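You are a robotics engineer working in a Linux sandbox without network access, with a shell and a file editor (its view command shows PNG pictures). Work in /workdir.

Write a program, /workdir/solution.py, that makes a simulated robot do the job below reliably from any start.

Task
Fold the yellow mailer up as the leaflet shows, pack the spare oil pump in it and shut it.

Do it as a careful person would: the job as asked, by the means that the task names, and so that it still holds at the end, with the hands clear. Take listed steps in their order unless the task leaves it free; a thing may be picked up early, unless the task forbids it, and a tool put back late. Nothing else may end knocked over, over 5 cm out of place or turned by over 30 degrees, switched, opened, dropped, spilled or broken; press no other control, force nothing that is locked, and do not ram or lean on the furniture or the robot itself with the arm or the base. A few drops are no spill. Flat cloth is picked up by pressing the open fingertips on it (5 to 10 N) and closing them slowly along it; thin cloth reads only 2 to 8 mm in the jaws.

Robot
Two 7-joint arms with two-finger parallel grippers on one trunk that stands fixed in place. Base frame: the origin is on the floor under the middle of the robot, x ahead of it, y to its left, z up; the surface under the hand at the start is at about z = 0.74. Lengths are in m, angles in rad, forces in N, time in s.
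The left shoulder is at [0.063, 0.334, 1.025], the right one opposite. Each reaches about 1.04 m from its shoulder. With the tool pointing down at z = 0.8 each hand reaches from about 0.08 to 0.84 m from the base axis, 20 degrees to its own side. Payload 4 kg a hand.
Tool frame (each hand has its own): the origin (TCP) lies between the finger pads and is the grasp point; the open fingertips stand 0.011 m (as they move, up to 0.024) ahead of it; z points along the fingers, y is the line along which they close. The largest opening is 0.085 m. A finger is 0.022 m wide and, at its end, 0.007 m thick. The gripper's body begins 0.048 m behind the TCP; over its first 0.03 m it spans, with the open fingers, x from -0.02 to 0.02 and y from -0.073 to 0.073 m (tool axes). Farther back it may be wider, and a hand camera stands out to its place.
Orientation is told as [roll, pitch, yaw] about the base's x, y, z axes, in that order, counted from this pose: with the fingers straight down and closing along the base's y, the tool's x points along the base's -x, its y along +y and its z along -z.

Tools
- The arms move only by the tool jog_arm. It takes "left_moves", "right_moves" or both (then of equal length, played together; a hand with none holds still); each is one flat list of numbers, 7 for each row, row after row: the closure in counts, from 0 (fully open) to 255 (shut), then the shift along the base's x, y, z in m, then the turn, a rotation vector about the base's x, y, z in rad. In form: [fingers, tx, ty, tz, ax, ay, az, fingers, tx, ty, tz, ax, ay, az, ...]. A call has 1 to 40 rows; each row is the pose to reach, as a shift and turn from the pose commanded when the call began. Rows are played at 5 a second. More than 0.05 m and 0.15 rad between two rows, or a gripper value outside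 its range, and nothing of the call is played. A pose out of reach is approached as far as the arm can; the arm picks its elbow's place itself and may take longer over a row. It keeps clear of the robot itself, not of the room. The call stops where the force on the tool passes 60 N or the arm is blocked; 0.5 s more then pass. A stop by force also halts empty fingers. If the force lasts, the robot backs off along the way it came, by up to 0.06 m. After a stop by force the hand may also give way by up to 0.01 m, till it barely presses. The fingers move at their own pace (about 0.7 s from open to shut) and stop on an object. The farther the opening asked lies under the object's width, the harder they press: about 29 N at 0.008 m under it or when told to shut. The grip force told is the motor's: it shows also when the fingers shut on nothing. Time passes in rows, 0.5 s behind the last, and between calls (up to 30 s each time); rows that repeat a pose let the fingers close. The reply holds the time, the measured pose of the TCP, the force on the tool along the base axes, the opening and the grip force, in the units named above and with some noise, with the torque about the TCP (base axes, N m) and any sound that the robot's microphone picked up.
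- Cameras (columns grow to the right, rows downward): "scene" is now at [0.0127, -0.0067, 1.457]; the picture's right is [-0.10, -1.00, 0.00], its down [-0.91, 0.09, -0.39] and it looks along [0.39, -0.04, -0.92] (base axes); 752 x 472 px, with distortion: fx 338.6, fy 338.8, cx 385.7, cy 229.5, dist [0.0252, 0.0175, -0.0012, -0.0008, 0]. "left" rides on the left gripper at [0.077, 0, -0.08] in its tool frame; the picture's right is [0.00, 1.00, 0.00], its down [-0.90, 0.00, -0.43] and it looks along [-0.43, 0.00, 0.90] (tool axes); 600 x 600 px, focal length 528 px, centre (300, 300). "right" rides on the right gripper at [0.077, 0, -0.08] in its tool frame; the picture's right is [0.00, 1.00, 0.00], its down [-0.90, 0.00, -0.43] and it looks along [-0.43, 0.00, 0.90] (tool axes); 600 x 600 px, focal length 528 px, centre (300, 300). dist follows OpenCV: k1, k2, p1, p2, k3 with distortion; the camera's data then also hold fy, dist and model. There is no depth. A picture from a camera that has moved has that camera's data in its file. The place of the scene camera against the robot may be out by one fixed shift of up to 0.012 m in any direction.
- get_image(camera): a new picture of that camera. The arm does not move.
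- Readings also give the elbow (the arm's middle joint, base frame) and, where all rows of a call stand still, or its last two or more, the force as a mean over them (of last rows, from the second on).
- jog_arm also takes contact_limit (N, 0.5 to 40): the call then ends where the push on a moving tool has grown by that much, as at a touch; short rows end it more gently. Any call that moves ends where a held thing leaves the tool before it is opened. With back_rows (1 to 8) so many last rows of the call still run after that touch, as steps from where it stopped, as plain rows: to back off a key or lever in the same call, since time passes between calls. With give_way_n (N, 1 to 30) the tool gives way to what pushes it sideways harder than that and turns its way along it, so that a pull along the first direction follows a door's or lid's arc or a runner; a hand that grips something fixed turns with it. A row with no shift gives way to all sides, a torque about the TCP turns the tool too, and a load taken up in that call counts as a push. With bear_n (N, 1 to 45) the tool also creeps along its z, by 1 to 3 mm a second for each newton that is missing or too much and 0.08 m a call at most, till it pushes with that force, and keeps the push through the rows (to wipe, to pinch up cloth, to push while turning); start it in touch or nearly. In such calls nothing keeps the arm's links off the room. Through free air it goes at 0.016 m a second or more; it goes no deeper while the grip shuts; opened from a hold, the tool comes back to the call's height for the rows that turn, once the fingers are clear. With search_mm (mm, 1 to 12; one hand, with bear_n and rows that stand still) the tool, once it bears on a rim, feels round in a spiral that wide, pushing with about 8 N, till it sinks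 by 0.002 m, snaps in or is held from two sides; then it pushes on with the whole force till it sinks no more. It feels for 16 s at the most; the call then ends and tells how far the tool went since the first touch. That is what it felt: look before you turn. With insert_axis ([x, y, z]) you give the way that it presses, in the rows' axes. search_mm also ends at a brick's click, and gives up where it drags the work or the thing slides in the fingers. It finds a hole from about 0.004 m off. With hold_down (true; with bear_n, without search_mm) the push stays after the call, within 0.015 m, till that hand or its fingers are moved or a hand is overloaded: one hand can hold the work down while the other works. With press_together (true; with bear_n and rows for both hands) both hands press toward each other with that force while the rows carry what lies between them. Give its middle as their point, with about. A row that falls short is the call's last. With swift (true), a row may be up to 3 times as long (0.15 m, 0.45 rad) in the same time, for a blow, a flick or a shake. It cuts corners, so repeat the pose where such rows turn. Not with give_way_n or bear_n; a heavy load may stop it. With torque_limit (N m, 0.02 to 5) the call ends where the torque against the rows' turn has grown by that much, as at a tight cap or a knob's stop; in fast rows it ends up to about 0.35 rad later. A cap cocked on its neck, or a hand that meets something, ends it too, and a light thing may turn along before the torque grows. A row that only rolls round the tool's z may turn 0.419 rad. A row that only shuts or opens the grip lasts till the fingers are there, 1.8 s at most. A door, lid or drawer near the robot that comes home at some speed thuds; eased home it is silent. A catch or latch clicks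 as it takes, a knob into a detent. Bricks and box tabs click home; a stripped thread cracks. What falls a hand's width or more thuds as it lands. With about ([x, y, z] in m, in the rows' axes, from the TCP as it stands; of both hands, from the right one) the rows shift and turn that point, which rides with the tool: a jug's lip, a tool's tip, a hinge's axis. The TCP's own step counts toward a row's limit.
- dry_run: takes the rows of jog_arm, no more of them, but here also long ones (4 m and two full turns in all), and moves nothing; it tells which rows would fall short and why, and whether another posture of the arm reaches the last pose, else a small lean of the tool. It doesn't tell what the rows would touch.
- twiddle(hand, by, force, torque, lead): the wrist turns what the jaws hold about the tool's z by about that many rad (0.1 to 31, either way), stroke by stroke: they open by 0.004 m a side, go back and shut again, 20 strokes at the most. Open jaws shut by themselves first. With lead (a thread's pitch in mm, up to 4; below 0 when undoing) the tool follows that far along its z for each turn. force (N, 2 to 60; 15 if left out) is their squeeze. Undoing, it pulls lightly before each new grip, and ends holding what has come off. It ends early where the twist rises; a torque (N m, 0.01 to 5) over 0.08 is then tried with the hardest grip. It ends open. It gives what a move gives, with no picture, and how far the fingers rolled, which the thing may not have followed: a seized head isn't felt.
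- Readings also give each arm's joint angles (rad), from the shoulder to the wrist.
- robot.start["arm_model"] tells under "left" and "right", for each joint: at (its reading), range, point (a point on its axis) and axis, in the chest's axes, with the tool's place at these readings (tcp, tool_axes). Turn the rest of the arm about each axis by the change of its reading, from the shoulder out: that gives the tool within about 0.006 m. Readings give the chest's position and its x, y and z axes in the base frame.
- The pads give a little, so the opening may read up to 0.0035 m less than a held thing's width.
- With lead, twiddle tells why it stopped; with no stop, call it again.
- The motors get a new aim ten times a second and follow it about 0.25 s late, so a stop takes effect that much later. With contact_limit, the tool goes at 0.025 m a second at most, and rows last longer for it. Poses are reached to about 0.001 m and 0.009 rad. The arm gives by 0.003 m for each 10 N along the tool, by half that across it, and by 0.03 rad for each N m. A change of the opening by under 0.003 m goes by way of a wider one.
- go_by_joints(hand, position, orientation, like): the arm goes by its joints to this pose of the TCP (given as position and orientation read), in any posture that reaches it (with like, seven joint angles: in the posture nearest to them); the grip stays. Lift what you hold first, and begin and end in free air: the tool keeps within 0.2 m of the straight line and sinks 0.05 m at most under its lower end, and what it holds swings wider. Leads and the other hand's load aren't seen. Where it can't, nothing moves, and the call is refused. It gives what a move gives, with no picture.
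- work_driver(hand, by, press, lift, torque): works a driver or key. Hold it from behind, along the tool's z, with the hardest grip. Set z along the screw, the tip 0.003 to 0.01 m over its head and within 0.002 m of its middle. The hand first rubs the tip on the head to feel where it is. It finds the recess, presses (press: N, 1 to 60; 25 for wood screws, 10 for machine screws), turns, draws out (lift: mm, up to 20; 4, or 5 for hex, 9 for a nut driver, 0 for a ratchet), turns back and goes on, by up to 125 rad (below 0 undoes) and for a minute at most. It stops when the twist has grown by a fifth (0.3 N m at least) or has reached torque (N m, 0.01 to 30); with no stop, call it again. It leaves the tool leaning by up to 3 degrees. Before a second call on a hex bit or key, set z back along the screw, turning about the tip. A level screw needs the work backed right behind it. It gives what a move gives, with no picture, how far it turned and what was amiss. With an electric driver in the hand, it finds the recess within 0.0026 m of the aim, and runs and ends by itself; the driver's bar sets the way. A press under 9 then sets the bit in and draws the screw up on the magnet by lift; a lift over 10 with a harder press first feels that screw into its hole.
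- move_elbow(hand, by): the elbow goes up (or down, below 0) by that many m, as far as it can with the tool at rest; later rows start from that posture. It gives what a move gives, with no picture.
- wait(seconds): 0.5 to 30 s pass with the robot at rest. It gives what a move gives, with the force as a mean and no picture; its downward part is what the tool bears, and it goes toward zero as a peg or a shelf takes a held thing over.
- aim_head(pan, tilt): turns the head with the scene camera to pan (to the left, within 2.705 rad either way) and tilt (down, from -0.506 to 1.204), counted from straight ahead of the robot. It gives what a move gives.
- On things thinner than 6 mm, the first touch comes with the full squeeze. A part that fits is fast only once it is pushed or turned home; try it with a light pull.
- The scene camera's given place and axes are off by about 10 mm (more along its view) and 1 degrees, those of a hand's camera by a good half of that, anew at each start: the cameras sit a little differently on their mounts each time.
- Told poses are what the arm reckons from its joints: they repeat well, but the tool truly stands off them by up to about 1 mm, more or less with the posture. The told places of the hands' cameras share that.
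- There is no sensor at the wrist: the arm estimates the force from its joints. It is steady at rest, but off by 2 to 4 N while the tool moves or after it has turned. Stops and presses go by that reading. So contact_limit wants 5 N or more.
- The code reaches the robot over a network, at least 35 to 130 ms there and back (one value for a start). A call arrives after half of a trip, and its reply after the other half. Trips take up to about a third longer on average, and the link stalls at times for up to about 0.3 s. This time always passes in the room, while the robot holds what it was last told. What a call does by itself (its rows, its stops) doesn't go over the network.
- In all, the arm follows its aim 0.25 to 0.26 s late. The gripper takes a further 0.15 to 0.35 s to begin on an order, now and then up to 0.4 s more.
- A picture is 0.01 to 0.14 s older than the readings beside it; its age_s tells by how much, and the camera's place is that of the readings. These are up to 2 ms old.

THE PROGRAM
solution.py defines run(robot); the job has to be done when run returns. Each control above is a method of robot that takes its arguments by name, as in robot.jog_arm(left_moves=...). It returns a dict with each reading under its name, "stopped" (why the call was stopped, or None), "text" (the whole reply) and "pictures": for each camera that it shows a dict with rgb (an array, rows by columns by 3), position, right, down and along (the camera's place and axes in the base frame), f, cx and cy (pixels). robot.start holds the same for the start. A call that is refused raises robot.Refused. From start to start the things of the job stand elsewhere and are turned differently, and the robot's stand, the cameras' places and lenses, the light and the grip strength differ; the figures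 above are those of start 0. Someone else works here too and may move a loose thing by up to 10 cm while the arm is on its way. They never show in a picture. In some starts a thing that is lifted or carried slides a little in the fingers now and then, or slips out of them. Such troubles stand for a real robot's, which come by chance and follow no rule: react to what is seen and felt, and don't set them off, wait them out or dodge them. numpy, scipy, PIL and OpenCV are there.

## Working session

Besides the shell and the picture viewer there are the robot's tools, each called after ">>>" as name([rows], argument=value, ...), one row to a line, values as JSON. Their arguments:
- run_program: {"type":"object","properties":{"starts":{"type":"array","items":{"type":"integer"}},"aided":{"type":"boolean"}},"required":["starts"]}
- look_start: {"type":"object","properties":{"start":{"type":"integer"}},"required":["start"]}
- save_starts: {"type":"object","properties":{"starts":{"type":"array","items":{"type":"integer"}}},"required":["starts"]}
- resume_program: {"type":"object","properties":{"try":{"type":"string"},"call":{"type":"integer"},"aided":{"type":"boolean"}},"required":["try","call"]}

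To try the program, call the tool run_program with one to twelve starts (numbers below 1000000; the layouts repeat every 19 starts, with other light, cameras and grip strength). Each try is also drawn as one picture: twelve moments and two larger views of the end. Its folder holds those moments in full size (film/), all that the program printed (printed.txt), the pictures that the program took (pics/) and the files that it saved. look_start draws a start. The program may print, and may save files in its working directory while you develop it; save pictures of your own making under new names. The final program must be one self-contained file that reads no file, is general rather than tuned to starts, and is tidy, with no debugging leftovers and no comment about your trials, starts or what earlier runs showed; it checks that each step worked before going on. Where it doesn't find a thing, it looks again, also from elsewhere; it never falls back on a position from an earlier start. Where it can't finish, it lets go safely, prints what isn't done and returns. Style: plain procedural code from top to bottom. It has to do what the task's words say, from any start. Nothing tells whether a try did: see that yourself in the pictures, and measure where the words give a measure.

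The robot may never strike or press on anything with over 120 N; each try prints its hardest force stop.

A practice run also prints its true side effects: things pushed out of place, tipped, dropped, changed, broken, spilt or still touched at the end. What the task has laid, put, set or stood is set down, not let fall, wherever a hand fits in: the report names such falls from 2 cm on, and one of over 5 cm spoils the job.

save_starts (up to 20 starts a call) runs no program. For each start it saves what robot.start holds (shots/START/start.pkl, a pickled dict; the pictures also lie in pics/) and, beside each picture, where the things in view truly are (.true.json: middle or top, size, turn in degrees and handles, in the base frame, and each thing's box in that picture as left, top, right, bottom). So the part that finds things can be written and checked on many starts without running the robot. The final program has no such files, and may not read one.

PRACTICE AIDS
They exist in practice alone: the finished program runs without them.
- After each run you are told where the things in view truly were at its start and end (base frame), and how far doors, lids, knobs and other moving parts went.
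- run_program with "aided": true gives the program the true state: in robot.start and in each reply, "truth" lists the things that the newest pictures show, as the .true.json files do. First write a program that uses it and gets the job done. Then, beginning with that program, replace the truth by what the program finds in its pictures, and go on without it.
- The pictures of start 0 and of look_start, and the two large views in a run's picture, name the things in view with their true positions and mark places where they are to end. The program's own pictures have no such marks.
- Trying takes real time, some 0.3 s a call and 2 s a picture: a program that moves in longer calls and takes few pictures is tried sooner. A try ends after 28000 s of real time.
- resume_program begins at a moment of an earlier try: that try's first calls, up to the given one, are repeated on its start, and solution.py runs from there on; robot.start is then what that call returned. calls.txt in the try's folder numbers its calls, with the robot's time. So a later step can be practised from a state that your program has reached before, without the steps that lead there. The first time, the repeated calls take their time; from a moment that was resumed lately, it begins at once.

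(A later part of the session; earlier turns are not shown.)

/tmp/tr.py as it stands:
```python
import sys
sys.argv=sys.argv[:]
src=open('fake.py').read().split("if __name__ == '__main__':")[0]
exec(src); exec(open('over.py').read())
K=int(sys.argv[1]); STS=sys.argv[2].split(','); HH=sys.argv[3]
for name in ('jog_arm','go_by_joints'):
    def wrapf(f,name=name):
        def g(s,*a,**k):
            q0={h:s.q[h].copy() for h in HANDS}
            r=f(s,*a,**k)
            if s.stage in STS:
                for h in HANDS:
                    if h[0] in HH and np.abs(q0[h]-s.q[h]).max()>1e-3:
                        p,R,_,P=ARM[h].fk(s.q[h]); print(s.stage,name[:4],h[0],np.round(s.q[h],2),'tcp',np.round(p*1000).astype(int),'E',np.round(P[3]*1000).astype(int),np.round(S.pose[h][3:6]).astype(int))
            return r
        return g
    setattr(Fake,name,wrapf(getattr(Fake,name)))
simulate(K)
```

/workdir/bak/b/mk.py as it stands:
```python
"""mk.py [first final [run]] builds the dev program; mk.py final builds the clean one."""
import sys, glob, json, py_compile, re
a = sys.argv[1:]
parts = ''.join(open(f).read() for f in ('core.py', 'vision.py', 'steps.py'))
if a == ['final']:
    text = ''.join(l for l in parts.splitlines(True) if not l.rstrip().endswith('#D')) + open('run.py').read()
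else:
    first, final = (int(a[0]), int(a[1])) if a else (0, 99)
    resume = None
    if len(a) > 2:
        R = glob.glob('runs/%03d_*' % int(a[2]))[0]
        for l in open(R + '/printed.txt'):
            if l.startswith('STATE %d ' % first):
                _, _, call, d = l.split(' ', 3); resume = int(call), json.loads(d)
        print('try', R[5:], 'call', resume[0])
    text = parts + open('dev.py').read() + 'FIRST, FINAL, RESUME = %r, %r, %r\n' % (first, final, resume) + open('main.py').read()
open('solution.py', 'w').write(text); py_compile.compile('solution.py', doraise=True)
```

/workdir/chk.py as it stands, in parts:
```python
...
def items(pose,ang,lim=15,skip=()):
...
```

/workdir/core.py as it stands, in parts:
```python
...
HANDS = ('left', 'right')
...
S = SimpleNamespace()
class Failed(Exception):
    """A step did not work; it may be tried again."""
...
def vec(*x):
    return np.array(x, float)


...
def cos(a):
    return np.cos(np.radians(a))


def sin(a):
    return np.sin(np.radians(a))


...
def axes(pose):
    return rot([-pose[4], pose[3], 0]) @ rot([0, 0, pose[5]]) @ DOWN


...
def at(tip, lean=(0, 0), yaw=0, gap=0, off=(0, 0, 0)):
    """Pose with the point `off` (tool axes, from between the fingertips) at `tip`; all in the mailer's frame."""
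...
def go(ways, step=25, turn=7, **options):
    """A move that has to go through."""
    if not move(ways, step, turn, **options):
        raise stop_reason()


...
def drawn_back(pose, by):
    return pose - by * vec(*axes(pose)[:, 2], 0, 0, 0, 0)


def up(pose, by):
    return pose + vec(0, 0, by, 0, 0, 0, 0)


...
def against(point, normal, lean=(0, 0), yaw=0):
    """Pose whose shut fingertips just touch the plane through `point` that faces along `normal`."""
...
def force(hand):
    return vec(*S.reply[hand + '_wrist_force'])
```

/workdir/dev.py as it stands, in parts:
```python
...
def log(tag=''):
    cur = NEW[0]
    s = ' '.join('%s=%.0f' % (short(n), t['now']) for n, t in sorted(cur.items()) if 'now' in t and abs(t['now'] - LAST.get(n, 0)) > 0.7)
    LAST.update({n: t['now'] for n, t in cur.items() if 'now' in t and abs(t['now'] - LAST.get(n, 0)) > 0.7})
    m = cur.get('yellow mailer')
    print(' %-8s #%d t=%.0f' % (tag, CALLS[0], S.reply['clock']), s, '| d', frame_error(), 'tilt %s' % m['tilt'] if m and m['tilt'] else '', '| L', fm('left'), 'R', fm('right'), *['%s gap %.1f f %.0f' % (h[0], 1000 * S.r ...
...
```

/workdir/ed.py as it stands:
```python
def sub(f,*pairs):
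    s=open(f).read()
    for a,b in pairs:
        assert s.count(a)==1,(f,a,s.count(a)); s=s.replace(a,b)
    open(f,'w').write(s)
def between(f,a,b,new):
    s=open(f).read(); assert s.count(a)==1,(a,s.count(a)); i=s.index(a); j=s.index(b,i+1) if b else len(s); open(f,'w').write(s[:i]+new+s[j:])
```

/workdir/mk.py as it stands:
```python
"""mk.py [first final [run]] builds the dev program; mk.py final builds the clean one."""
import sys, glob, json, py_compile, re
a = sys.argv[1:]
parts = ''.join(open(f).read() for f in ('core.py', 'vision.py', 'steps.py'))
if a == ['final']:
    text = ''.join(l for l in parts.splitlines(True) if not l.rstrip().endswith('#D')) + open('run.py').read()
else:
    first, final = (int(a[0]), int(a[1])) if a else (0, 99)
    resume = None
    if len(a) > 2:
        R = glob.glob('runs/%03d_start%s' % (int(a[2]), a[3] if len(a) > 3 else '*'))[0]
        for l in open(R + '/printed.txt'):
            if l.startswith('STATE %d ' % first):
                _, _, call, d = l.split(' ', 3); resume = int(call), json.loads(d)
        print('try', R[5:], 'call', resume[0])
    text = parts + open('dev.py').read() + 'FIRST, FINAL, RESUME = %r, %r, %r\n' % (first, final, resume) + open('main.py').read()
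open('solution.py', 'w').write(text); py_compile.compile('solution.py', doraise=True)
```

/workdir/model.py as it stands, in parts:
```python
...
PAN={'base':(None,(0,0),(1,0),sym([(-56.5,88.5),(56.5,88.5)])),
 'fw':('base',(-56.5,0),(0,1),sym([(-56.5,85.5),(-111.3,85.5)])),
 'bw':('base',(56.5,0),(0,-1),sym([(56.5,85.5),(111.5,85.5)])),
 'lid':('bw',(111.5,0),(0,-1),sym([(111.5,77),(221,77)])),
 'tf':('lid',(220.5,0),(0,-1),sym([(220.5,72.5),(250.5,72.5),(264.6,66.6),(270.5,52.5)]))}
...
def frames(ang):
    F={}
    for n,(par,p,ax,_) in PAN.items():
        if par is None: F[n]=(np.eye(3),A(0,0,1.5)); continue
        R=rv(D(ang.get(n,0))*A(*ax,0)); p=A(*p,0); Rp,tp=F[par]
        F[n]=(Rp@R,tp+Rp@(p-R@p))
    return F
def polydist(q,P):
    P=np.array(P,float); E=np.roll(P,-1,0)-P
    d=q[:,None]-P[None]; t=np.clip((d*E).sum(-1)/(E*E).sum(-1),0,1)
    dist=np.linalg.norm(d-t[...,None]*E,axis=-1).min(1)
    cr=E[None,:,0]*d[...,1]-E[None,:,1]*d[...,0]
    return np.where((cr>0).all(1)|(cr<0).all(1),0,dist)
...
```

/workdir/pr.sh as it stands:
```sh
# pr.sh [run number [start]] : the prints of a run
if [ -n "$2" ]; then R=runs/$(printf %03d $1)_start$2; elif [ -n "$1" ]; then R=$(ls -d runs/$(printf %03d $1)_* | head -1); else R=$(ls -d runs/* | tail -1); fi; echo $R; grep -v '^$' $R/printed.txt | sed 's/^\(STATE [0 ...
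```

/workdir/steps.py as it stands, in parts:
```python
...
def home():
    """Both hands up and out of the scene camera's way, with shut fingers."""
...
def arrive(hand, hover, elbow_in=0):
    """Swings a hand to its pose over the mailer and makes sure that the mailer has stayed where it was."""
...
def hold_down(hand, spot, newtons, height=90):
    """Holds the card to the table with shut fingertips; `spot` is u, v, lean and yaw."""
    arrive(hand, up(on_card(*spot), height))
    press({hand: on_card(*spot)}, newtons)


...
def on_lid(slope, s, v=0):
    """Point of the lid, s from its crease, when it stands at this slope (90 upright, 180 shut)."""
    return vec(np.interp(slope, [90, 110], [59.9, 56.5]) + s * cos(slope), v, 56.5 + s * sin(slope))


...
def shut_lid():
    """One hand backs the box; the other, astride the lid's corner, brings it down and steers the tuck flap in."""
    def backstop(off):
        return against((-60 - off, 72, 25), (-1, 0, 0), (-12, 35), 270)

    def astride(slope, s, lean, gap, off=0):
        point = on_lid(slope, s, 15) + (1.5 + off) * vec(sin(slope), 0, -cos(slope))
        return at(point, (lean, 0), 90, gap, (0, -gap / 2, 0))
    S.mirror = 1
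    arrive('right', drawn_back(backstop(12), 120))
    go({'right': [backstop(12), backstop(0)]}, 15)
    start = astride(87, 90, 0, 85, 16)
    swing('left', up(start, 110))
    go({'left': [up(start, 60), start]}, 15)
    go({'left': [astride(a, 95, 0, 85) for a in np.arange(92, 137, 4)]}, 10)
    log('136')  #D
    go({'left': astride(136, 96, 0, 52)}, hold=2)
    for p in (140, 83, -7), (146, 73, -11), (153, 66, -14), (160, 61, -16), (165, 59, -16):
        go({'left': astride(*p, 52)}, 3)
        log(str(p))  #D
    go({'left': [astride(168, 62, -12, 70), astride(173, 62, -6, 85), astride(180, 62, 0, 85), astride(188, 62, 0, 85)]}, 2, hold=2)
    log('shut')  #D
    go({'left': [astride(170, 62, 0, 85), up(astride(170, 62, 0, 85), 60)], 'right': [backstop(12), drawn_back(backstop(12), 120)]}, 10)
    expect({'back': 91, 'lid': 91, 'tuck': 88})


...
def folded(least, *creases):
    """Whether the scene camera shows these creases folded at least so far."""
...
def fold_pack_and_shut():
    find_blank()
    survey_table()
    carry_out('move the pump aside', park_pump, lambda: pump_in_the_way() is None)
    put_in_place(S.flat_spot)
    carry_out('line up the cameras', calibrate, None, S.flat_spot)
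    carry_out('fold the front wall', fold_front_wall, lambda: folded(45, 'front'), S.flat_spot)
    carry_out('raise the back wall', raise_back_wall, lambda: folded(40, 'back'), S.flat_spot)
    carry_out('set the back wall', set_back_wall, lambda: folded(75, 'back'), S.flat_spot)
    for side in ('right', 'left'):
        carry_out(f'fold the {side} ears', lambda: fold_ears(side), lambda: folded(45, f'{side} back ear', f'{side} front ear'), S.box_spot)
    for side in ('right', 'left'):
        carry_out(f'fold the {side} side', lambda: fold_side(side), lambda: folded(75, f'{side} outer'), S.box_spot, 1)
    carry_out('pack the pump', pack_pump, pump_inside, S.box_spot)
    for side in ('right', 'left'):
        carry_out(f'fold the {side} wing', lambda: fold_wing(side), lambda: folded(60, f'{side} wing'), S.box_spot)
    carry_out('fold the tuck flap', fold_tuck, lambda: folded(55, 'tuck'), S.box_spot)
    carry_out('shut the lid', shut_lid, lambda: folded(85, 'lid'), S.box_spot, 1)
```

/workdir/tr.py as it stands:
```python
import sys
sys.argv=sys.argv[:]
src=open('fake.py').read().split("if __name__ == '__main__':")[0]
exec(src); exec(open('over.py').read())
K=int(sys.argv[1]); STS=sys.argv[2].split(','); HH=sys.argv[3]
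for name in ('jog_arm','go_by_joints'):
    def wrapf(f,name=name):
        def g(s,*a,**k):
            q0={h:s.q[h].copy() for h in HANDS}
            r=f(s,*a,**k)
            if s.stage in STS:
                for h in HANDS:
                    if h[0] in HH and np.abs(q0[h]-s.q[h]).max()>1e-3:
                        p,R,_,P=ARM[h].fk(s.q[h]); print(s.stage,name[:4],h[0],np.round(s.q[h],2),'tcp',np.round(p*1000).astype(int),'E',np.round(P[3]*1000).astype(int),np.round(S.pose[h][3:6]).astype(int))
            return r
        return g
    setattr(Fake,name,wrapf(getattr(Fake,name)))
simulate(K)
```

```bash
cd /workdir; sh pr.sh 50 | grep -v '^STATE'; for s in 4 9; do sh pr.sh 49 $s | grep -v '^STATE' | tail -18; done; cat runs/050_start15/calls.txt | tail -32
```

```text
runs/050_start15
== fold the tuck flap #347 t=840
 fit #350 sr q=0.96 [457.7 113.9 179.9] err [0.9, 0.1, 0.1]
 122 #352 t=853 bw=86 fw=87 lbe=90 liw=87 llw=95 low=90 lwt=92 lid=-2 riw=87 rlw=91 row=90 rwt=92 tf=118 | d [0.9, 0.1, 0.1] | L [-4, -2, 1] R [0, -2, 3]
 end #356 t=866 lfe=90 lid=-1 rfe=90 tf=70 | d [0.7, 0.2, 0.1] | L [-4, -2, 0] R [-1, -2, 1]
 fit #357 s q=0.98 [457.5 113.8 179.8] err [0.5, 0.1, 0.2]
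folds {'tuck': 70}
== shut the lid #357 t=866
 fit #360 sr q=0.92 [457.2 113. 180. ] err [0.5, -1.0, 0.0]
 136 #364 t=886 bw=91 lid=42 | d [-1.5, -1.0, -0.1] | L [-2, -1, 2] R [-2, -2, 2]
 (140, 83, -7) #366 t=890 lid=46 tf=82 | d [-3.0, -1.8, -1.1] | L [-3, -1, 2] R [0, -3, 3]
 (146, 73, -11) #367 t=891 lid=51 tf=95 | d [-2.5, -1.8, -1.1] | L [-5, 0, 2] R [1, -1, 1] l gap 51.6 f 1
 (153, 66, -14) #368 t=893 lid=58 tf=99 | d [-1.5, -1.8, -1.1] | L [-7, 0, 3] R [0, -1, 0] l gap 52.0 f 2
 (160, 61, -16) #369 t=894 lid=63 | d [1.0, -1.8, -1.1] | L [-6, -2, 9] R [0, -1, 2] l gap 52.0 f 3
 (165, 59, -16) #370 t=895 fw=86 tf=98 | d [1.0, -1.8, -1.1] | L [-5, -2, 17] R [1, -1, 2] l gap 52.8 f 6
 DRIFT #371 left [-3.6 -1.7 27.4 2.8 0.9 -0.6 0.9] [504.8 98. 60.2 0. 0. 270. 85. ] [0.466, 0.71, 0.005, 1.578, -0.051, 0.892, -1.99]
 shut #371 t=900 fw=84 tf=95 | d [-6.5, -0.3, -3.3] | L [11, -8, 52] R [-6, -2, -1] l gap 85.9 f 1
 end #375 t=918 lid=37 rbe=90 tf=70 | d [-9.8, -0.0, -2.0] | L [-5, -2, -2] R [0, -1, -2]
 fit #376 s q=0.88 [467.5 113.6 178.1] err [0.5, 0.7, -0.1]
folds {'lid': 30}
<run_path>.Hopeless: could not shut the lid
 J [-0.131, 0.176, 0.009, 1.716, -0.003, 1.246, 0.141] [0.291, 0.225, -0.054, 1.653, 0.012, 1.265, -0.351] elbows [0.132, 0.345, 1.439] [0.1511, -0.3079, 1.435]
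 exc #376 t=918 | d [0.5, 0.7, -0.1] | L [-5, -2, -2] R [0, -1, -2]
 fit #337 sr q=0.97 [457.1 153.2 178.6] err [-0.7, 0.8, 0.1]
 122 #339 t=824 lid=-3 tf=121 | d [-0.7, 0.8, 0.1] | L [4, -6, -1] R [-3, 0, 6]
 end #343 t=838 lid=-1 tf=71 | d [-0.6, 0.8, -0.0] | L [4, -7, -2] R [-1, -1, 0]
 fit #344 s q=1.00 [457.1 153.1 178.3] err [-0.5, 0.8, 0.3]
folds {'tuck': 71}
== shut the lid #344 t=838
 fit #347 sr q=0.99 [456.6 152.8 178.8] err [-1.2, 0.5, -0.1]
 136 #351 t=859 bw=91 lid=43 | d [-2.2, 0.7, 0.1] | L [4, -4, 0] R [-2, -2, 3]
 (140, 83, -7) #353 t=862 lid=45 tf=87 | d [-7.4, -2.4, -3.8] | L [3, -5, 2] R [-1, -1, 2] l gap 51.9 f 1
 (146, 73, -11) #354 t=864 lid=52 tf=102 | d [-7.4, -2.4, -3.9] | L [2, -5, 1] R [0, 0, 2] l gap 51.7 f 2
 (153, 66, -14) #355 t=865 lid=58 tf=106 | d [-6.4, -2.3, -3.9] | L [1, -5, 4] R [0, 0, 2] l gap 52.4 f 3
 (160, 61, -16) #356 t=867 lid=67 tf=103 | d [0.4, -2.5, -3.5] | L [1, -4, 2] R [0, 0, 2] l gap 52.4 f 2
 (165, 59, -16) #357 t=868 lid=73 tf=100 | d [1.9, -2.4, -3.4] | L [1, -4, 3] R [0, 0, 2] l gap 52.4 f 2
 shut #358 t=873 lwt=92 lid=91 tf=88 | d [-0.6, -2.2, -2.7] | L [6, -4, 10] R [0, -1, 2] l gap 84.8 f 7
 end #362 t=891 | d [-0.5, -2.2, -2.7] | L [4, -7, -3] R [-2, 1, 2]
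 fit #363 s q=0.97 [457. 156.1 176.2] err [-0.2, 1.1, -0.1]
folds {'lid': 91}
DONE 891.4
 122 #349 t=817 lid=-0 tf=119 | d [1.1, 1.0, -0.4] | L [-1, -1, -7] R [-2, 2, 3]
 end #353 t=831 tf=70 | d [1.3, 1.1, -0.4] | L [0, -1, -7] R [1, 1, -1]
 fit #354 s q=0.99 [448.1 104.4 181.1] err [1.1, 0.1, -0.4]
folds {'tuck': 70}
== shut the lid #354 t=831
 fit #357 sr q=0.96 [447.1 103.8 181.2] err [0.1, -0.5, -0.4]
 136 #361 t=852 bw=91 lid=41 | d [-3.7, -2.1, -1.2] | L [1, 0, -5] R [0, 2, 0]
 (140, 83, -7) #363 t=854 lid=46 tf=83 | d [-3.7, -2.1, -1.2] | L [-2, -1, -2] R [1, 2, -1] l gap 52.4 f 1
 (146, 73, -11) #364 t=856 lid=52 tf=97 | d [-3.7, -2.1, -1.2] | L [-3, -1, -3] R [1, 1, -1] l gap 51.9 f 1
 (153, 66, -14) #365 t=858 lid=58 tf=102 | d [-3.2, -2.1, -1.2] | L [-3, 0, -1] R [1, 1, -1] l gap 52.8 f 2
 (160, 61, -16) #366 t=859 lid=66 | d [1.3, -2.0, -0.8] | L [-3, 0, -1] R [1, 1, 0] l gap 53.2 f 3
 STOPPED #367 stopped in row 2 (left hand): the held thing left the tool; the commanded pose is now the measured one
 (165, 59, -16) #368 t=861 lid=72 tf=100 | d [3.8, -2.3, -0.2] | L [-2, -2, -2] R [2, 1, 0] l gap 52.4 f 2
 shut #369 t=866 lid=91 tf=88 | d [0.8, -2.0, -0.0] | L [1, -4, 6] R [3, 2, 0] l gap 85.6 f 6
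 end #373 t=885 | d [1.0, -2.0, 0.0] | L [-2, -3, -6] R [-1, 3, 0]
 fit #374 s q=0.96 [447. 104.8 181.6] err [1.0, -1.0, -0.3]
folds {'lid': 91}
DONE 884.6
345 835.0 s go_by_joints
346 840.4 s go_by_joints
347 840.5 s get_image
348 843.2 s go_by_joints
349 843.3 s get_image
350 843.5 s get_image
351 845.2 s jog_arm
352 852.8 s jog_arm
353 860.4 s wait
354 863.0 s jog_arm
355 864.0 s jog_arm
356 866.5 s go_by_joints
357 866.6 s get_image
358 870.8 s go_by_joints
359 870.9 s get_image
360 871.0 s get_image
361 873.6 s jog_arm
362 880.9 s go_by_joints
363 883.1 s jog_arm
364 886.5 s jog_arm
365 887.7 s jog_arm
366 889.5 s jog_arm
367 891.1 s jog_arm
368 892.7 s jog_arm
369 894.0 s jog_arm
370 895.0 s jog_arm
371 900.0 s jog_arm
372 903.4 s jog_arm
373 906.4 s jog_arm
374 913.4 s go_by_joints
375 918.2 s go_by_joints
376 918.2 s get_image
```

```bash
cd /workdir && cat > /tmp/e4.py <<'EOF'
import sys; sys.path.insert(0,'.')
from ed import *
sub('steps.py',('''    go({'left': astride(136, 96, 0, 52)}, hold=2)
    for p in (140, 83, -7), (146, 73, -11), (153, 66, -14), (160, 61, -16), (165, 59, -16):
        go({'left': astride(*p, 52)}, 3)
        log(str(p))  #D
''','''    steer = (136, 96, 0), (140, 83, -7), (146, 73, -11), (153, 66, -14), (160, 61, -16), (165, 59, -16)
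    for gap in (48, 44, 40):
        go({'left': [astride(*p, gap) for p in steer[:4]]}, 3, hold=2)
        log('153')  #D
        free = force('left')[2]
        go({'left': [astride(*p, gap) for p in steer[4:]]}, 3, hold=2)
        log('165')  #D
        if force('left')[2] < free + 8:
            break
        go({'left': [astride(*p, gap) for p in steer[::-1]]}, 6)
    else:
        raise Failed('the tuck flap does not go in behind the front wall')
'''),
("    steer = (136","    go({'left': astride(136, 96, 0, 52)}, hold=2)\n    steer = (136"),
("folded(85, 'lid'), S.box_spot, 1)","folded(85, 'lid'), S.box_spot)"))
EOF
python3 /tmp/e4.py;  python3 mk.py 16 99 50 15
```

```text
try 050_start15 call 357
```

>>> resume_program(try="050_start15", call=357, aided=true)

```text
start 15: the program ran to its end; ended at 1034 s after 52 calls; force stops 0; side effects: none; picture: runs/051_start15/film.png
truly, at the start (base frame, m): yellow mailer middle [0.502, 0.141, 0.741], turned -147.0 degrees; spare oil pump middle [0.402, -0.05, 0.757], turned 71.0 degrees; yellow mailer inside top [0.504, 0.138, 0.743], turned -147.0 degrees; yellow mailer right lid wing middle [0.511, -0.052, 0.741], turned to 0.0 degrees (shut 90.0, open 0.0); yellow mailer tuck flap middle [0.635, -0.065, 0.741], turned to -0.0 degrees (shut 90.0, open 0.0); yellow mailer lid middle [0.592, 0.001, 0.741], turned to -0.0 degrees (shut 90.0, open 0.0); yellow mailer right back ear middle [0.454, 0.012, 0.741], turned to 0.0 degrees (shut 90.0, open 0.0); yellow mailer front wall middle [0.457, 0.212, 0.741], turned to 0.0 degrees (shut 90.0, open 0.0); yellow mailer left front ear middle [0.549, 0.27, 0.741], turned to -0.0 degrees (shut 90.0, open 0.0); yellow mailer back wall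 middle [0.547, 0.07, 0.741], turned to -0.0 degrees (shut 90.0, open 0.0); yellow mailer left outer wall middle [0.599, 0.204, 0.741], turned to -0.0 degrees (shut 90.0, open 0.0); yellow mailer right front ear middle [0.365, 0.151, 0.741], turned to -0.0 degrees (shut 90.0, open 0.0); yellow mailer left wall top middle [0.625, 0.221, 0.741], turned to 0.0 degrees (shut 90.0, open 0.0); yellow mailer left lid wing middle [0.674, 0.053, 0.741], turned to 0.0 degrees (shut 90.0, open 0.0); yellow mailer right outer wall middle [0.404, 0.078, 0.741], turned to -0.0 degrees (shut 90.0, open 0.0); yellow mailer right wall top middle [0.378, 0.062, 0.741], turned to 0.0 degrees (shut 90.0, open 0.0)
truly, at the end (base frame, m): yellow mailer middle [0.405, 0.116, 0.741], turned 88.0 degrees; yellow mailer right wall top middle [0.408, 0.201, 0.796], turned to 91.9 degrees (shut 90.0, open 0.0); yellow mailer right outer wall middle [0.409, 0.204, 0.769], turned to 89.5 degrees (shut 90.0, open 0.0); yellow mailer tuck flap middle [0.463, 0.114, 0.858], turned to 43.4 degrees (shut 90.0, open 0.0); yellow mailer left wall top middle [0.402, 0.031, 0.796], turned to 92.0 degrees (shut 90.0, open 0.0); yellow mailer lid middle [0.395, 0.116, 0.829], turned to 52.5 degrees (shut 90.0, open 0.0); yellow mailer left outer wall middle [0.402, 0.027, 0.769], turned to 89.5 degrees (shut 90.0, open 0.0); yellow mailer front wall middle [0.464, 0.114, 0.769], turned to 85.7 degrees (shut 90.0, open 0.0); yellow mailer back wall middle [0.35, 0.118, 0.769], turned to 91.4 degrees (shut 90.0, open 0.0)
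truly, parts that move: yellow mailer right lid wing turns from 90 (shut) to 0 (open) degrees: 0 at the start, 0 to 91.2 on the way, 91.1 at the end; yellow mailer tuck flap turns from 90 (shut) to 0 (open) degrees: -0 at the start, -0 to 119.2 on the way, 43.4 at the end; yellow mailer lid turns from 90 (shut) to 0 (open) degrees: -0 at the start, -2.4 to 86.6 on the way, 52.5 at the end; yellow mailer right back ear turns from 90 (shut) to 0 (open) degrees: 0 at the start, 0 to 89.5 on the way, 89.5 at the end; yellow mailer front wall turns from 90 (shut) to 0 (open) degrees: 0 at the start, 0 to 87 on the way, 85.7 at the end; yellow mailer left front ear turns from 90 (shut) to 0 (open) degrees: -0 at the start, -0 to 89.5 on the way, 89.5 at the end; yellow mailer back wall turns from 90 (shut) to 0 (open) degrees: -0 at the start, -0 to 91.4 on the way, 91.4 at the end; yellow mailer left outer wall turns from 90 (shut) to 0 (open) degrees: -0 at the start, -0 to 89.5 on the way, 89.5 at the end
```

```bash
cd /workdir; sh pr.sh | grep -v '^STATE'
```

```text
runs/051_start15
== shut the lid #357 t=867
 fit #360 sr q=0.93 [457.2 113. 180. ] err [0.3, -0.8, -0.0]
 136 #364 t=886 bw=91 fw=87 lfe=90 llw=95 low=90 lwt=92 lid=42 rbe=90 riw=87 rlw=91 row=90 rwt=92 tf=70 | d [-1.5, -0.8, -0.2] | L [-2, -1, 2] R [-2, -3, 2] l gap 85.2 f 
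 153 #366 t=892 lid=59 tf=102 | d [-0.8, -3.7, -2.8] | L [-6, -1, 3] R [2, -2, 1] l gap 48.0 f 1
 165 #367 t=894 fw=86 lid=64 tf=98 | d [3.3, -2.8, -2.7] | L [-4, -1, 19] R [1, -1, 2] l gap 49.6 f 7
 STOPPED #368 stopped in row 7 (left hand): the held thing left the tool; the commanded pose is now the measured one
 153 #370 t=902 tf=84 | d [12.5, -1.7, -0.2] | L [-5, -1, 2] R [-1, -2, 0] l gap 44.9 f 2
 165 #371 t=905 lid=75 tf=79 | d [16.8, -1.7, -0.2] | L [-6, 0, 3] R [-1, -2, -1] l gap 44.9 f 1
 shut #372 t=910 lid=86 tf=24 | d [16.5, -1.7, -0.2] | L [1, -4, 17] R [-1, -1, 0] l gap 85.9 f 3
 end #376 t=928 lid=50 tf=48 | d [16.5, -1.7, -0.2] | L [-6, -2, -1] R [-1, -2, 1]
 fit #377 s q=0.88 [441.4 114.8 180. ] err [0.7, 0.2, -0.2]
 fit #377 s q=0.88 [441.3 114.9 180. ] err [0.7, 0.2, -0.3]
folds {'lid': 35}
== shut the lid #377 t=928
 fit #380 sr q=0.86 [441.1 113.8 179.8] err [0.5, -0.9, 0.0]
 136 #384 t=949 rfe=90 | d [0.5, -0.9, 0.0] | L [-5, -2, -1] R [-2, -3, 2]
 153 #386 t=955 lid=66 tf=72 | d [15.8, -0.0, 0.8] | L [-4, -1, -1] R [0, -2, 0]
 165 #387 t=957 lid=75 | d [18.0, -0.2, 0.2] | L [-5, -1, -2] R [0, -3, 0]
 shut #388 t=962 lid=86 tf=22 | d [17.3, 0.0, 0.2] | L [0, -5, 13] R [-1, -1, 1] l gap 85.9 f 6
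 end #392 t=980 lid=52 tf=45 | d [17.3, 0.0, 0.2] | L [-5, -3, -1] R [0, -2, 1]
 fit #393 s q=0.92 [424.3 113.7 180.4] err [0.5, -0.1, -0.4]
 fit #393 s q=0.92 [424.2 113.7 180.4] err [0.4, -0.1, -0.4]
folds {'lid': 35}
== shut the lid #393 t=980
 fit #396 sr q=0.84 [423.8 113. 180.2] err [-0.1, -0.8, -0.2]
 136 #400 t=1002 liw=87 | d [-0.1, -0.8, -0.2] | L [-3, -2, -1] R [-2, -3, 0]
 153 #402 t=1007 lid=67 tf=69 | d [15.9, -3.0, -2.1] | L [-4, -2, 0] R [-1, -2, 1]
 165 #403 t=1009 lid=76 | d [18.1, -2.8, -2.3] | L [-7, -2, 2] R [-3, -2, 1]
 shut #404 t=1015 lid=87 tf=20 | d [18.4, -2.8, -2.3] | L [0, -3, 16] R [0, -3, 2] l gap 85.9 f 4
 end #408 t=1034 lid=52 tf=43 | d [18.4, -2.8, -2.3] | L [-5, -2, -2] R [-1, -1, 0]
 fit #409 s q=0.89 [406.1 116. 178.2] err [0.8, 0.2, -0.4]
 fit #409 s q=0.89 [406.1 116. 178.3] err [0.8, 0.2, -0.4]
folds {'lid': 35}
<run_path>.Hopeless: could not shut the lid
 J [-0.157, 0.18, -0.021, 1.712, 0.002, 1.251, 0.136] [0.305, 0.225, -0.04, 1.653, 0.01, 1.267, -0.347] elbows [0.133, 0.3471, 1.439] [0.1512, -0.3071, 1.435]
 exc #409 t=1034 | d [0.8, 0.2, -0.4] | L [-5, -2, -2] R [-1, -2, 0]
```

```bash
cd /workdir && cat > /tmp/e5.py <<'EOF'
import sys; sys.path.insert(0,'.')
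from ed import *
sub('steps.py',("against((-60 - off, 72, 25), (-1, 0, 0), (-12, 35), 270)","against((59 + off, 10, 22), (1, 0, 0), (35, 28), 270)"),
("start = astride(87, 90, 0, 85, 16)","start = astride(87, 100, 0, 85, 16)"),
("[astride(a, 95, 0, 85) for a in np.arange(92, 137, 4)]","[astride(a, s, 0, 85) for a, s in np.linspace((92, 104), (136, 96), 12)]"))
EOF
python3 /tmp/e5.py; cat > over.py <<'EOF'
def feel_table():
    for hand in HANDS:
        hold_down(hand, (0, 0, (0, 0), 180 - S.frame[2]), 10); home()
EOF
python3 fake.py 4 9; python3 mk.py 16 99 50 15
```

```text
set | L elbz | set_back_wall  4:111
side right | R far | square_ends  4:19
lid | R j1357 | home  4:-13 9:-19
set | R leaf | hold_down  9:30
wing left | L j4 | fold_wing  9:3
lid | R j4 | shut_lid  9:-2
try 050_start15 call 357
```

>>> resume_program(try="050_start15", call=357, aided=true)

```text
start 15: the program ran to its end; ended at 1004 s after 36 calls; force stops 0; side effects: none; picture: runs/052_start15/film.png
truly, at the start (base frame, m): yellow mailer middle [0.502, 0.141, 0.741], turned -147.0 degrees; spare oil pump middle [0.402, -0.05, 0.757], turned 71.0 degrees; yellow mailer inside top [0.504, 0.138, 0.743], turned -147.0 degrees; yellow mailer right lid wing middle [0.511, -0.052, 0.741], turned to 0.0 degrees (shut 90.0, open 0.0); yellow mailer tuck flap middle [0.635, -0.065, 0.741], turned to -0.0 degrees (shut 90.0, open 0.0); yellow mailer lid middle [0.592, 0.001, 0.741], turned to -0.0 degrees (shut 90.0, open 0.0); yellow mailer right back ear middle [0.454, 0.012, 0.741], turned to 0.0 degrees (shut 90.0, open 0.0); yellow mailer front wall middle [0.457, 0.212, 0.741], turned to 0.0 degrees (shut 90.0, open 0.0); yellow mailer left front ear middle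 [0.549, 0.27, 0.741], turned to -0.0 degrees (shut 90.0, open 0.0); yellow mailer back wall middle [0.547, 0.07, 0.741], turned to -0.0 degrees (shut 90.0, open 0.0); yellow mailer left outer wall middle [0.599, 0.204, 0.741], turned to -0.0 degrees (shut 90.0, open 0.0); yellow mailer right front ear middle [0.365, 0.151, 0.741], turned to -0.0 degrees (shut 90.0, open 0.0); yellow mailer left wall top middle [0.625, 0.221, 0.741], turned to 0.0 degrees (shut 90.0, open 0.0); yellow mailer left lid wing middle [0.674, 0.053, 0.741], turned to 0.0 degrees (shut 90.0, open 0.0); yellow mailer right outer wall middle [0.404, 0.078, 0.741], turned to -0.0 degrees (shut 90.0, open 0.0); yellow mailer right wall top middle [0.378, 0.062, 0.741], turned to 0.0 degrees (shut 90.0, open 0.0)
truly, at the end (base frame, m): yellow mailer middle [0.453, 0.115, 0.741], turned 90.0 degrees; yellow mailer right wall top middle [0.453, 0.2, 0.796], turned to 91.9 degrees (shut 90.0, open 0.0); yellow mailer right outer wall middle [0.453, 0.203, 0.769], turned to 89.5 degrees (shut 90.0, open 0.0); yellow mailer right inner wall middle [0.453, 0.196, 0.769], turned to 87.4 degrees (shut 90.0, open 0.0); yellow mailer left wall top middle [0.453, 0.03, 0.796], turned to 92.0 degrees (shut 90.0, open 0.0); yellow mailer left outer wall middle [0.453, 0.026, 0.769], turned to 89.5 degrees (shut 90.0, open 0.0); yellow mailer lid middle [0.453, 0.115, 0.794], turned to 91.1 degrees (shut 90.0, open 0.0); yellow mailer back wall middle [0.397, 0.115, 0.769], turned to 91.4 degrees (shut 90.0, open 0.0); yellow mailer front wall middle [0.51, 0.115, 0.769], turned to 88.4 degrees (shut 90.0, open 0.0)
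truly, parts that move: yellow mailer right lid wing turns from 90 (shut) to 0 (open) degrees: 0 at the start, 0 to 0 on the way, 0 at the end; yellow mailer tuck flap turns from 90 (shut) to 0 (open) degrees: -0 at the start, -0 to 110.6 on the way, 88.4 at the end; yellow mailer lid turns from 90 (shut) to 0 (open) degrees: -0 at the start, -1.1 to 91.1 on the way, 91.1 at the end; yellow mailer right back ear turns from 90 (shut) to 0 (open) degrees: 0 at the start, 0 to 0 on the way, 0 at the end; yellow mailer front wall turns from 90 (shut) to 0 (open) degrees: 0 at the start, 0 to 88.4 on the way, 88.4 at the end; yellow mailer left front ear turns from 90 (shut) to 0 (open) degrees: -0 at the start, -0 to -0 on the way, -0 at the end; yellow mailer back wall turns from 90 (shut) to 0 (open) degrees: -0 at the start, -0 to 91.4 on the way, 91.4 at the end; yellow mailer left outer wall turns from 90 (shut) to 0 (open) degrees: -0 at the start, -0 to 89.5 on the way, 89.5 at the end
```

```bash
cd /workdir; sh pr.sh | grep -v '^STATE'
```

```text
runs/052_start15
== shut the lid #357 t=867
 fit #360 sr q=0.98 [456.1 113.9 179.7] err [-0.8, 0.1, 0.3]
 136 #364 t=890 bw=91 fw=87 lbe=90 liw=87 llw=95 low=90 lwt=92 lid=42 row=90 tf=70 | d [-1.1, 0.1, 0.3] | L [-2, 0, 1] R [-4, -6, -3] l gap 85.2 f 1
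 DRIFT #366 left [-2.3 -0.6 8.1 2.7 -0. 0. 15.1] [ 4.860e+02 9.870e+01 1.026e+02 1.400e+01 -1.000e-01 2.697e+02
 4.800e+01] [0.419, 0.794, -0.009, 1.356, -0.117, 1.262, -1.941]
 153 #366 t=896 bw=90 lid=72 tf=75 | d [-4.3, 0.9, 0.5] tilt 22 | L [-3, -1, 16] R [-3, -5, -3] l gap 63.1 f 45
 165 #367 t=898 bw=88 fw=88 lid=82 tf=68 | d [-3.9, 0.9, 0.3] tilt 23 | L [-9, -1, 22] R [1, -7, -4] l gap 66.0 f 45
 shut #368 t=903 bw=91 lid=85 tf=43 | d [-0.3, 0.2, 0.5] | L [1, -1, 14] R [-4, -6, -3] l gap 86.4 f 4
 end #372 t=930 lid=50 tf=56 | d [-0.3, 0.2, 0.5] | L [-5, -2, -1] R [-1, -3, 0]
 fit #373 s q=0.90 [456.9 113.7 180.9] err [0.5, 0.1, -0.7]
folds {'lid': 30}
== shut the lid #373 t=930
 fit #376 sr q=0.95 [455.5 113.8 180.2] err [-0.9, 0.1, 0.0]
 136 #380 t=954 rwt=92 | d [-0.9, 0.1, 0.0] | L [-2, -1, -2] R [-2, -6, -4]
 153 #382 t=960 lid=63 tf=94 | d [4.1, -0.9, -1.1] | L [-7, 0, 1] R [-1, -8, -4] l gap 48.0 f 1
 165 #383 t=962 tf=95 | d [4.1, -0.9, -1.1] | L [-7, -1, 18] R [-2, -7, -3] l gap 49.6 f 9
 STOPPED #384 stopped in row 7 (left hand): the held thing left the tool; the commanded pose is now the measured one
 153 #386 t=970 tf=104 | d [3.8, -0.6, -0.4] | L [-7, -1, 1] R [-3, -4, -3] l gap 44.4 f 2
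 165 #387 t=972 lid=71 tf=111 | d [3.8, -0.6, -0.4] | L [-9, -3, 4] R [-2, -4, -3] l gap 44.9 f 2
 shut #388 t=978 lid=91 tf=88 | d [2.6, -1.1, -0.2] | L [-3, -3, 9] R [-4, -7, -5] l gap 85.9 f 3
 end #392 t=1004 | d [2.6, -1.1, -0.2] | L [-5, -2, -1] R [0, -1, 1]
 fit #393 s q=0.97 [453.6 114.5 180.2] err [0.7, -0.4, -0.2]
folds {'lid': 91}
DONE 1004.3
```

```bash
cd /workdir && cat > /tmp/e6.py <<'EOF'
import sys; sys.path.insert(0,'.')
from ed import *
sub('steps.py',("against((59 + off, 10, 22), (1, 0, 0), (35, 28), 270)","against((55.5 + off, 10, 22), (1, 0, 0), (35, 28), 270)"),
("np.linspace((92, 104), (136, 96), 12)","np.linspace((92, 104), (144, 101), 14)"),
("""    go({'left': astride(136, 96, 0, 52)}, hold=2)
    steer = (136, 96, 0), (140, 83, -7),""","""    go({'left': [astride(144, 101, 0, gap) for gap in np.repeat((76, 67, 58, 49), 4)]})
    log('narrow')  #D
    steer = (144, 101, 0), (142, 83, -7),"""),
("(48, 44, 40)","(45, 41, 37)"))
EOF
python3 /tmp/e6.py; python3 tr.py 9 lid r;  python3 tr.py 4 lid r; grep -A12 '^357' runs/052_start15/calls.txt | head -0; sed -n '357,376p' runs/052_start15/calls.txt | tr '\n' ';'
```

```text
lid go_b r [ 1.3   0.49 -0.    2.55  2.45  0.71  0.99] tcp [290  27 864] E [ 118 -141 1396] [  0   0 180]
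lid jog_ r [ 1.1   0.82 -0.01  2.33  2.71  0.79  0.9 ] tcp [368  79 779] E [ 205  -60 1313] [-35 -28  90]
lid jog_ r [ 1.3   0.49 -0.    2.55  2.45  0.71  0.99] tcp [290  27 864] E [ 118 -141 1396] [-35 -28  90]
lid jog_ r [1.27 0.08 0.15 2.04 0.29 0.65 3.39] tcp [ 290   27 1000] E [  75 -299 1444] [-35 -28  90]
lid go_b r [ 0.34  0.22  0.01  1.66 -0.    1.26 -0.33] tcp [ 430 -200 1030] E [ 149 -304 1435] [-20 -16  90]
lid go_b r [ 1.32  0.52 -0.01  2.4   2.31  0.62  1.13] tcp [297  77 864] E [ 117 -129 1390] [  0   0 180]
lid jog_ r [ 1.13  0.83 -0.03  2.17  2.57  0.67  1.03] tcp [375 129 779] E [ 198  -53 1310] [-35 -28  90]
lid jog_ r [ 1.32  0.52 -0.    2.4   2.31  0.62  1.13] tcp [297  77 864] E [ 116 -129 1390] [-35 -28  90]
lid jog_ r [ 1.09  0.19 -0.1   1.9   0.36  0.69  3.29] tcp [ 297   77 1000] E [ 102 -261 1438] [-35 -28  90]
lid go_b r [ 0.34  0.22  0.01  1.66 -0.    1.26 -0.33] tcp [ 430 -200 1030] E [ 149 -304 1435] [-20 -16  90]
357 866.6 s get_image;358 874.3 s go_by_joints;359 874.4 s get_image;360 874.6 s get_image;361 877.6 s jog_arm;362 884.9 s go_by_joints;363 887.0 s jog_arm;364 890.4 s jog_arm;365 891.6 s jog_arm;366 896.0 s jog_arm;367 898.2 s jog_arm;368 903.4 s jog_arm;369 906.7 s jog_arm;370 912.2 s jog_arm;371 919.3 s go_by_joints;372 929.7 s go_by_joints;373 929.8 s get_image;374 938.1 s go_by_joints;375 938.2 s get_image;376 938.4 s get_image;
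```

```bash
cd /workdir && sed -n 1,60p model.py
```

```text
import numpy as np
from scipy.spatial.transform import Rotation as Rot
D=np.radians
def rv(v): return Rot.from_rotvec(v).as_matrix()
def A(*x): return np.array(x,float)
EAR=[(59,85),(59,135),(62,138.3),(93,138.3),(107,112),(109,85)]
WING=[(114.5,77),(116,85),(120,93),(127,101.5),(138,110),(150,117.5),(162,123.5),(199,123.5),(215,77)]
def sym(h): return h+[(u,-v) for u,v in h[::-1]]
PAN={'base':(None,(0,0),(1,0),sym([(-56.5,88.5),(56.5,88.5)])),
 'fw':('base',(-56.5,0),(0,1),sym([(-56.5,85.5),(-111.3,85.5)])),
 'bw':('base',(56.5,0),(0,-1),sym([(56.5,85.5),(111.5,85.5)])),
 'lid':('bw',(111.5,0),(0,-1),sym([(111.5,77),(221,77)])),
 'tf':('lid',(220.5,0),(0,-1),sym([(220.5,72.5),(250.5,72.5),(264.6,66.6),(270.5,52.5)]))}
for n,s in (('l',1),('r',-1)):
    m=lambda P,k=1:[(k*u,s*v) for u,v in P]
    PAN[n+'fe']=('fw',(0,s*85),(s,0),m(EAR,-1)); PAN[n+'be']=('bw',(0,s*85),(s,0),m(EAR))
    PAN[n+'lw']=('lid',(0,s*77),(s,0),m(WING))
    PAN[n+'ow']=('base',(0,s*88.5),(s,0),m([(-58,88.5),(58,88.5),(58,144),(-58,144)]))
    PAN[n+'wt']=(n+'ow',(0,s*143.7),(s,0),m([(-55,143.7),(55,143.7),(55,150),(-55,150)]))
    PAN[n+'iw']=(n+'wt',(0,s*150),(s,0),m([(-55,150),(55,150),(51,204),(-51,204)]))
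def frames(ang):
    F={}
    for n,(par,p,ax,_) in PAN.items():
        if par is None: F[n]=(np.eye(3),A(0,0,1.5)); continue
        R=rv(D(ang.get(n,0))*A(*ax,0)); p=A(*p,0); Rp,tp=F[par]
        F[n]=(Rp@R,tp+Rp@(p-R@p))
    return F
def polydist(q,P):
    P=np.array(P,float); E=np.roll(P,-1,0)-P
    d=q[:,None]-P[None]; t=np.clip((d*E).sum(-1)/(E*E).sum(-1),0,1)
    dist=np.linalg.norm(d-t[...,None]*E,axis=-1).min(1)
    cr=E[None,:,0]*d[...,1]-E[None,:,1]*d[...,0]
    return np.where((cr>0).all(1)|(cr<0).all(1),0,dist)
def box(x,y,h,st=4):
    g=[np.linspace(a,b,max(2,int(abs(b-a)/st)+1)) for a,b in (x,y,h)]
    P=np.stack(np.meshgrid(*g,indexing='ij'),-1); m=np.ones(P.shape[:3],bool); m[1:-1,1:-1,1:-1]=False
    return P[m]
def link(p,q,r,xw):
    p=A(*p);q=A(*q);L=np.linalg.norm(q-p);e=(q-p)/L;n=A(-e[1],e[0]);B=box((-xw,xw),(-r,r),(-r*.8,L+r*.8))
    return np.c_[B[:,0],p+B[:,1:2]*n+B[:,2:3]*e]
def cyl(r,h0,h1):
    a,h=np.meshgrid(np.linspace(0,6.283,40),np.arange(h0,h1,6)); return np.c_[r*np.cos(a.ravel()),r*np.sin(a.ravel()),h.ravel()]
def reach_mm(gap): return np.sqrt(57.5**2-(gap/2-5.5)**2)-33.2
def hand(gap):
    t=-reach_mm(gap); y=gap/2; f=gap/85; parts={}
    for s,n in ((1,'+'),(-1,'-')):
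        k=A(1,s,1)
        parts['pad'+n]=box((-11,11),(y,y+6.5),(t,t+37),3)*k
        parts['back'+n]=box((-7.5,7.5),(y+6.5,y+12.5),(t+6,t+39),3)*k
        parts['link'+n]=np.r_[link((y+7,t+43),(y+23,t+48),5.5,13.5),link((y+23,t+48),(55+8*f,61+24*f),5,17),link((y+7,t+55),(13,76),6,19),link((55+8*f,61+24*f),(30,82),6,10)]*k
    parts['palm']=np.r_[box((-15,15),(-20,20),(48,60)),box((-15,15),(-40,40),(65,95))]
    parts['wrist']=np.r_[cyl(38,95,290),cyl(48,290,350)]
    parts['conn']=box((-54,-30),(-15,15),(80,118),5)
    parts['cam']=np.r_[box((62,92),(-15,15),(80,110),5),box((38,62),(-5,5),(102,120),5)]
    parts['vis']=box((38,80),(-45,45),(135,160),6)
    return {n:P*A(1,1,-1) for n,P in parts.items()}
R0=np.diag([-1.,1,-1])
def turn(a,b,yaw): return rv([0,D(a),0])@rv([-D(b),0,0])@rv([0,0,D(yaw)])@R0
def placed(tip,ab,gap=0,off=(0,0,0)):
    R=turn(*ab); p=A(*tip)-R@(A(0,0,reach_mm(gap))+A(*off))
```

```bash
cd /workdir && cat > clr.py <<'EOF'
import model as M
for f in ('core.py', 'vision.py', 'steps.py'): exec(''.join(l for l in open(f) if not l.rstrip().endswith('#D')))
S.frame=vec(0,0,0); S.mirror=1; S.table=740
def cloud(pose): return {n:P@axes(pose).T+pose[:3] for n,P in M.hand(pose[6]).items()}
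def to_card(pose,ang):
    F=M.frames(ang); out=[]
    for n,P in cloud(pose).items():
        for k,(R,t) in F.items():
            q=(P-t)@R; out.append((round(float(np.hypot(M.polydist(q[:,:2],M.PAN[k][3]),q[:,2]).min()-1.5),1),n,k))
    return sorted(out)
def to_hand(a,b):
    B=cloud(b); T=cKDTree(np.vstack(list(B.values())))
    return sorted((round(float(T.query(P)[0].min()),1),n) for n,P in cloud(a).items())[0]
BOX=dict(fw=87,bw=87,tf=70,**{s+k:v for s in 'lr' for k,v in dict(fe=90,be=90,lw=88,ow=90,wt=92,iw=87).items()})
EOF
cat > /tmp/c1.py <<'EOF'
exec(open('clr.py').read())
def astride(slope, s, lean, gap, off=0):
    point = on_lid(slope, s, V) + (1.5 + off) * vec(sin(slope), 0, -cos(slope))
    return at(point, (lean, 0), 90, gap, (0, -gap / 2, 0))
for V,v,lean in ((35,66,(16,33)),(35,66,(18,30)),(35,70,(20,30)),(30,62,(20,33))):
    b=lambda off: against((55.5+off,v,22),(1,0,0),lean,0)
    print(V,v,lean,[x for x in to_card(b(3),BOX) if x[0]<12][:7])
    print('   up',[to_card(up(b(25),z),BOX)[0] for z in (0,30,60,90,120,160)])
    print('   hands',[to_hand(b(0),p) for p in (astride(87,100,0,85,16),astride(110,102,0,85),astride(153,66,-14,45),astride(165,59,-16,45),astride(188,62,0,85))], [to_hand(up(b(25),z),up(astride(170,62,0,85),min(z,60))) for z in (60,120)])
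EOF
cp /tmp/c1.py c1.py; python3 c1.py
```

```text
35 66 (16, 33) [(-1.2, 'pad+', 'bw'), (-0.9, 'pad-', 'bw'), (3.2, 'back+', 'bw'), (3.6, 'link-', 'lid'), (3.6, 'pad+', 'lbe'), (4.1, 'back-', 'bw'), (4.7, 'back+', 'lbe')]
   up [(20.8, 'pad+', 'bw'), (19.2, 'pad+', 'bw'), (17.6, 'pad+', 'lid'), (16.0, 'pad+', 'lid'), (14.5, 'pad+', 'lid'), (19.9, 'pad+', 'lid')]
   hands [(31.5, 'link-'), (54.9, 'link-'), (62.8, 'link-'), (58.5, 'cam'), (46.0, 'link-')] [(65.0, 'cam'), (62.7, 'pad-')]
35 66 (18, 30) [(-1.3, 'pad+', 'bw'), (-1.0, 'pad-', 'bw'), (3.2, 'back+', 'bw'), (4.3, 'back-', 'bw'), (4.4, 'pad+', 'lbe'), (4.8, 'back+', 'lbe'), (5.0, 'link-', 'lid')]
   up [(20.6, 'pad+', 'bw'), (19.1, 'pad+', 'bw'), (17.5, 'pad+', 'lid'), (15.9, 'pad+', 'lid'), (14.4, 'pad+', 'lid'), (20.4, 'pad+', 'lid')]
   hands [(30.3, 'link-'), (56.1, 'link-'), (58.4, 'cam'), (57.5, 'cam'), (46.7, 'link-')] [(60.8, 'cam'), (62.6, 'pad-')]
35 70 (20, 30) [(-1.4, 'pad+', 'bw'), (-1.0, 'pad-', 'bw'), (2.8, 'pad+', 'lbe'), (3.3, 'back+', 'bw'), (3.3, 'back+', 'lbe'), (4.5, 'back+', 'low'), (4.5, 'back-', 'bw')]
   up [(20.6, 'pad+', 'bw'), (19.0, 'pad+', 'bw'), (17.4, 'pad+', 'lid'), (15.8, 'pad+', 'lid'), (14.3, 'pad+', 'lid'), (20.6, 'pad+', 'lid')]
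   hands [(32.3, 'link-'), (60.0, 'link-'), (63.8, 'cam'), (62.0, 'cam'), (49.7, 'link-')] [(66.3, 'cam'), (63.3, 'pad-')]
30 62 (20, 33) [(-1.4, 'pad+', 'bw'), (-0.9, 'pad-', 'bw'), (3.2, 'back+', 'bw'), (4.5, 'back-', 'bw'), (6.3, 'pad+', 'lbe'), (6.7, 'back+', 'lbe'), (6.7, 'link+', 'bw')]
   up [(20.6, 'pad+', 'bw'), (19.0, 'pad+', 'bw'), (17.4, 'pad+', 'lid'), (15.9, 'pad+', 'lid'), (14.3, 'pad+', 'lid'), (20.4, 'pad+', 'lid')]
   hands [(33.1, 'link-'), (60.8, 'link-'), (66.4, 'cam'), (62.7, 'link-'), (49.9, 'link-')] [(68.9, 'cam'), (62.8, 'pad-')]
```

```bash
cd /workdir && cat > /tmp/e7.py <<'EOF'
import sys; sys.path.insert(0,'.')
from ed import *
sub('steps.py',("against((55.5 + off, 10, 22), (1, 0, 0), (35, 28), 270)","against((58 + off, 65, 22), (1, 0, 0), (20, 31), 0)"),
("on_lid(slope, s, 15)","on_lid(slope, s, 35)"),
("""    arrive('right', drawn_back(backstop(12), 120))
    go({'right': [backstop(12), backstop(0)]}, 15)""","""    arrive('right', up(backstop(25), 190), 20)
    go({'right': [backstop(25), backstop(6), backstop(0)]}, 15)"""),
("'right': [backstop(12), drawn_back(backstop(12), 120)]}","'right': [backstop(25), up(backstop(25), 100)]}"))
EOF
python3 /tmp/e7.py; python3 tr.py 9 lid r; python3 mk.py 16 99 50 15
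```

```text
lid go_b r [ 1.92  0.23  1.31  2.28 -1.24  0.44  0.38] tcp [344  23 971] E [  34 -229 1433] [  0   0 180]
lid jog_ r [ 1.44  0.97  1.    2.42 -2.25  1.06  1.24] tcp [369  23 781] E [ 114   16 1258] [-20 -31 180]
lid jog_ r [ 1.64  0.56  1.13  2.41 -1.93  0.7   1.03] tcp [344  23 881] E [  54 -100 1377] [-20 -31 180]
lid jog_ r [ 1.99  0.36  1.49  2.01 -0.76  0.81 -0.12] tcp [ 344   23 1000] E [   8 -186 1417] [-20 -31 180]
lid go_b r [ 0.34  0.22  0.01  1.66 -0.    1.26 -0.33] tcp [ 430 -200 1030] E [ 149 -304 1435] [-14 -21 180]
try 050_start15 call 357
```

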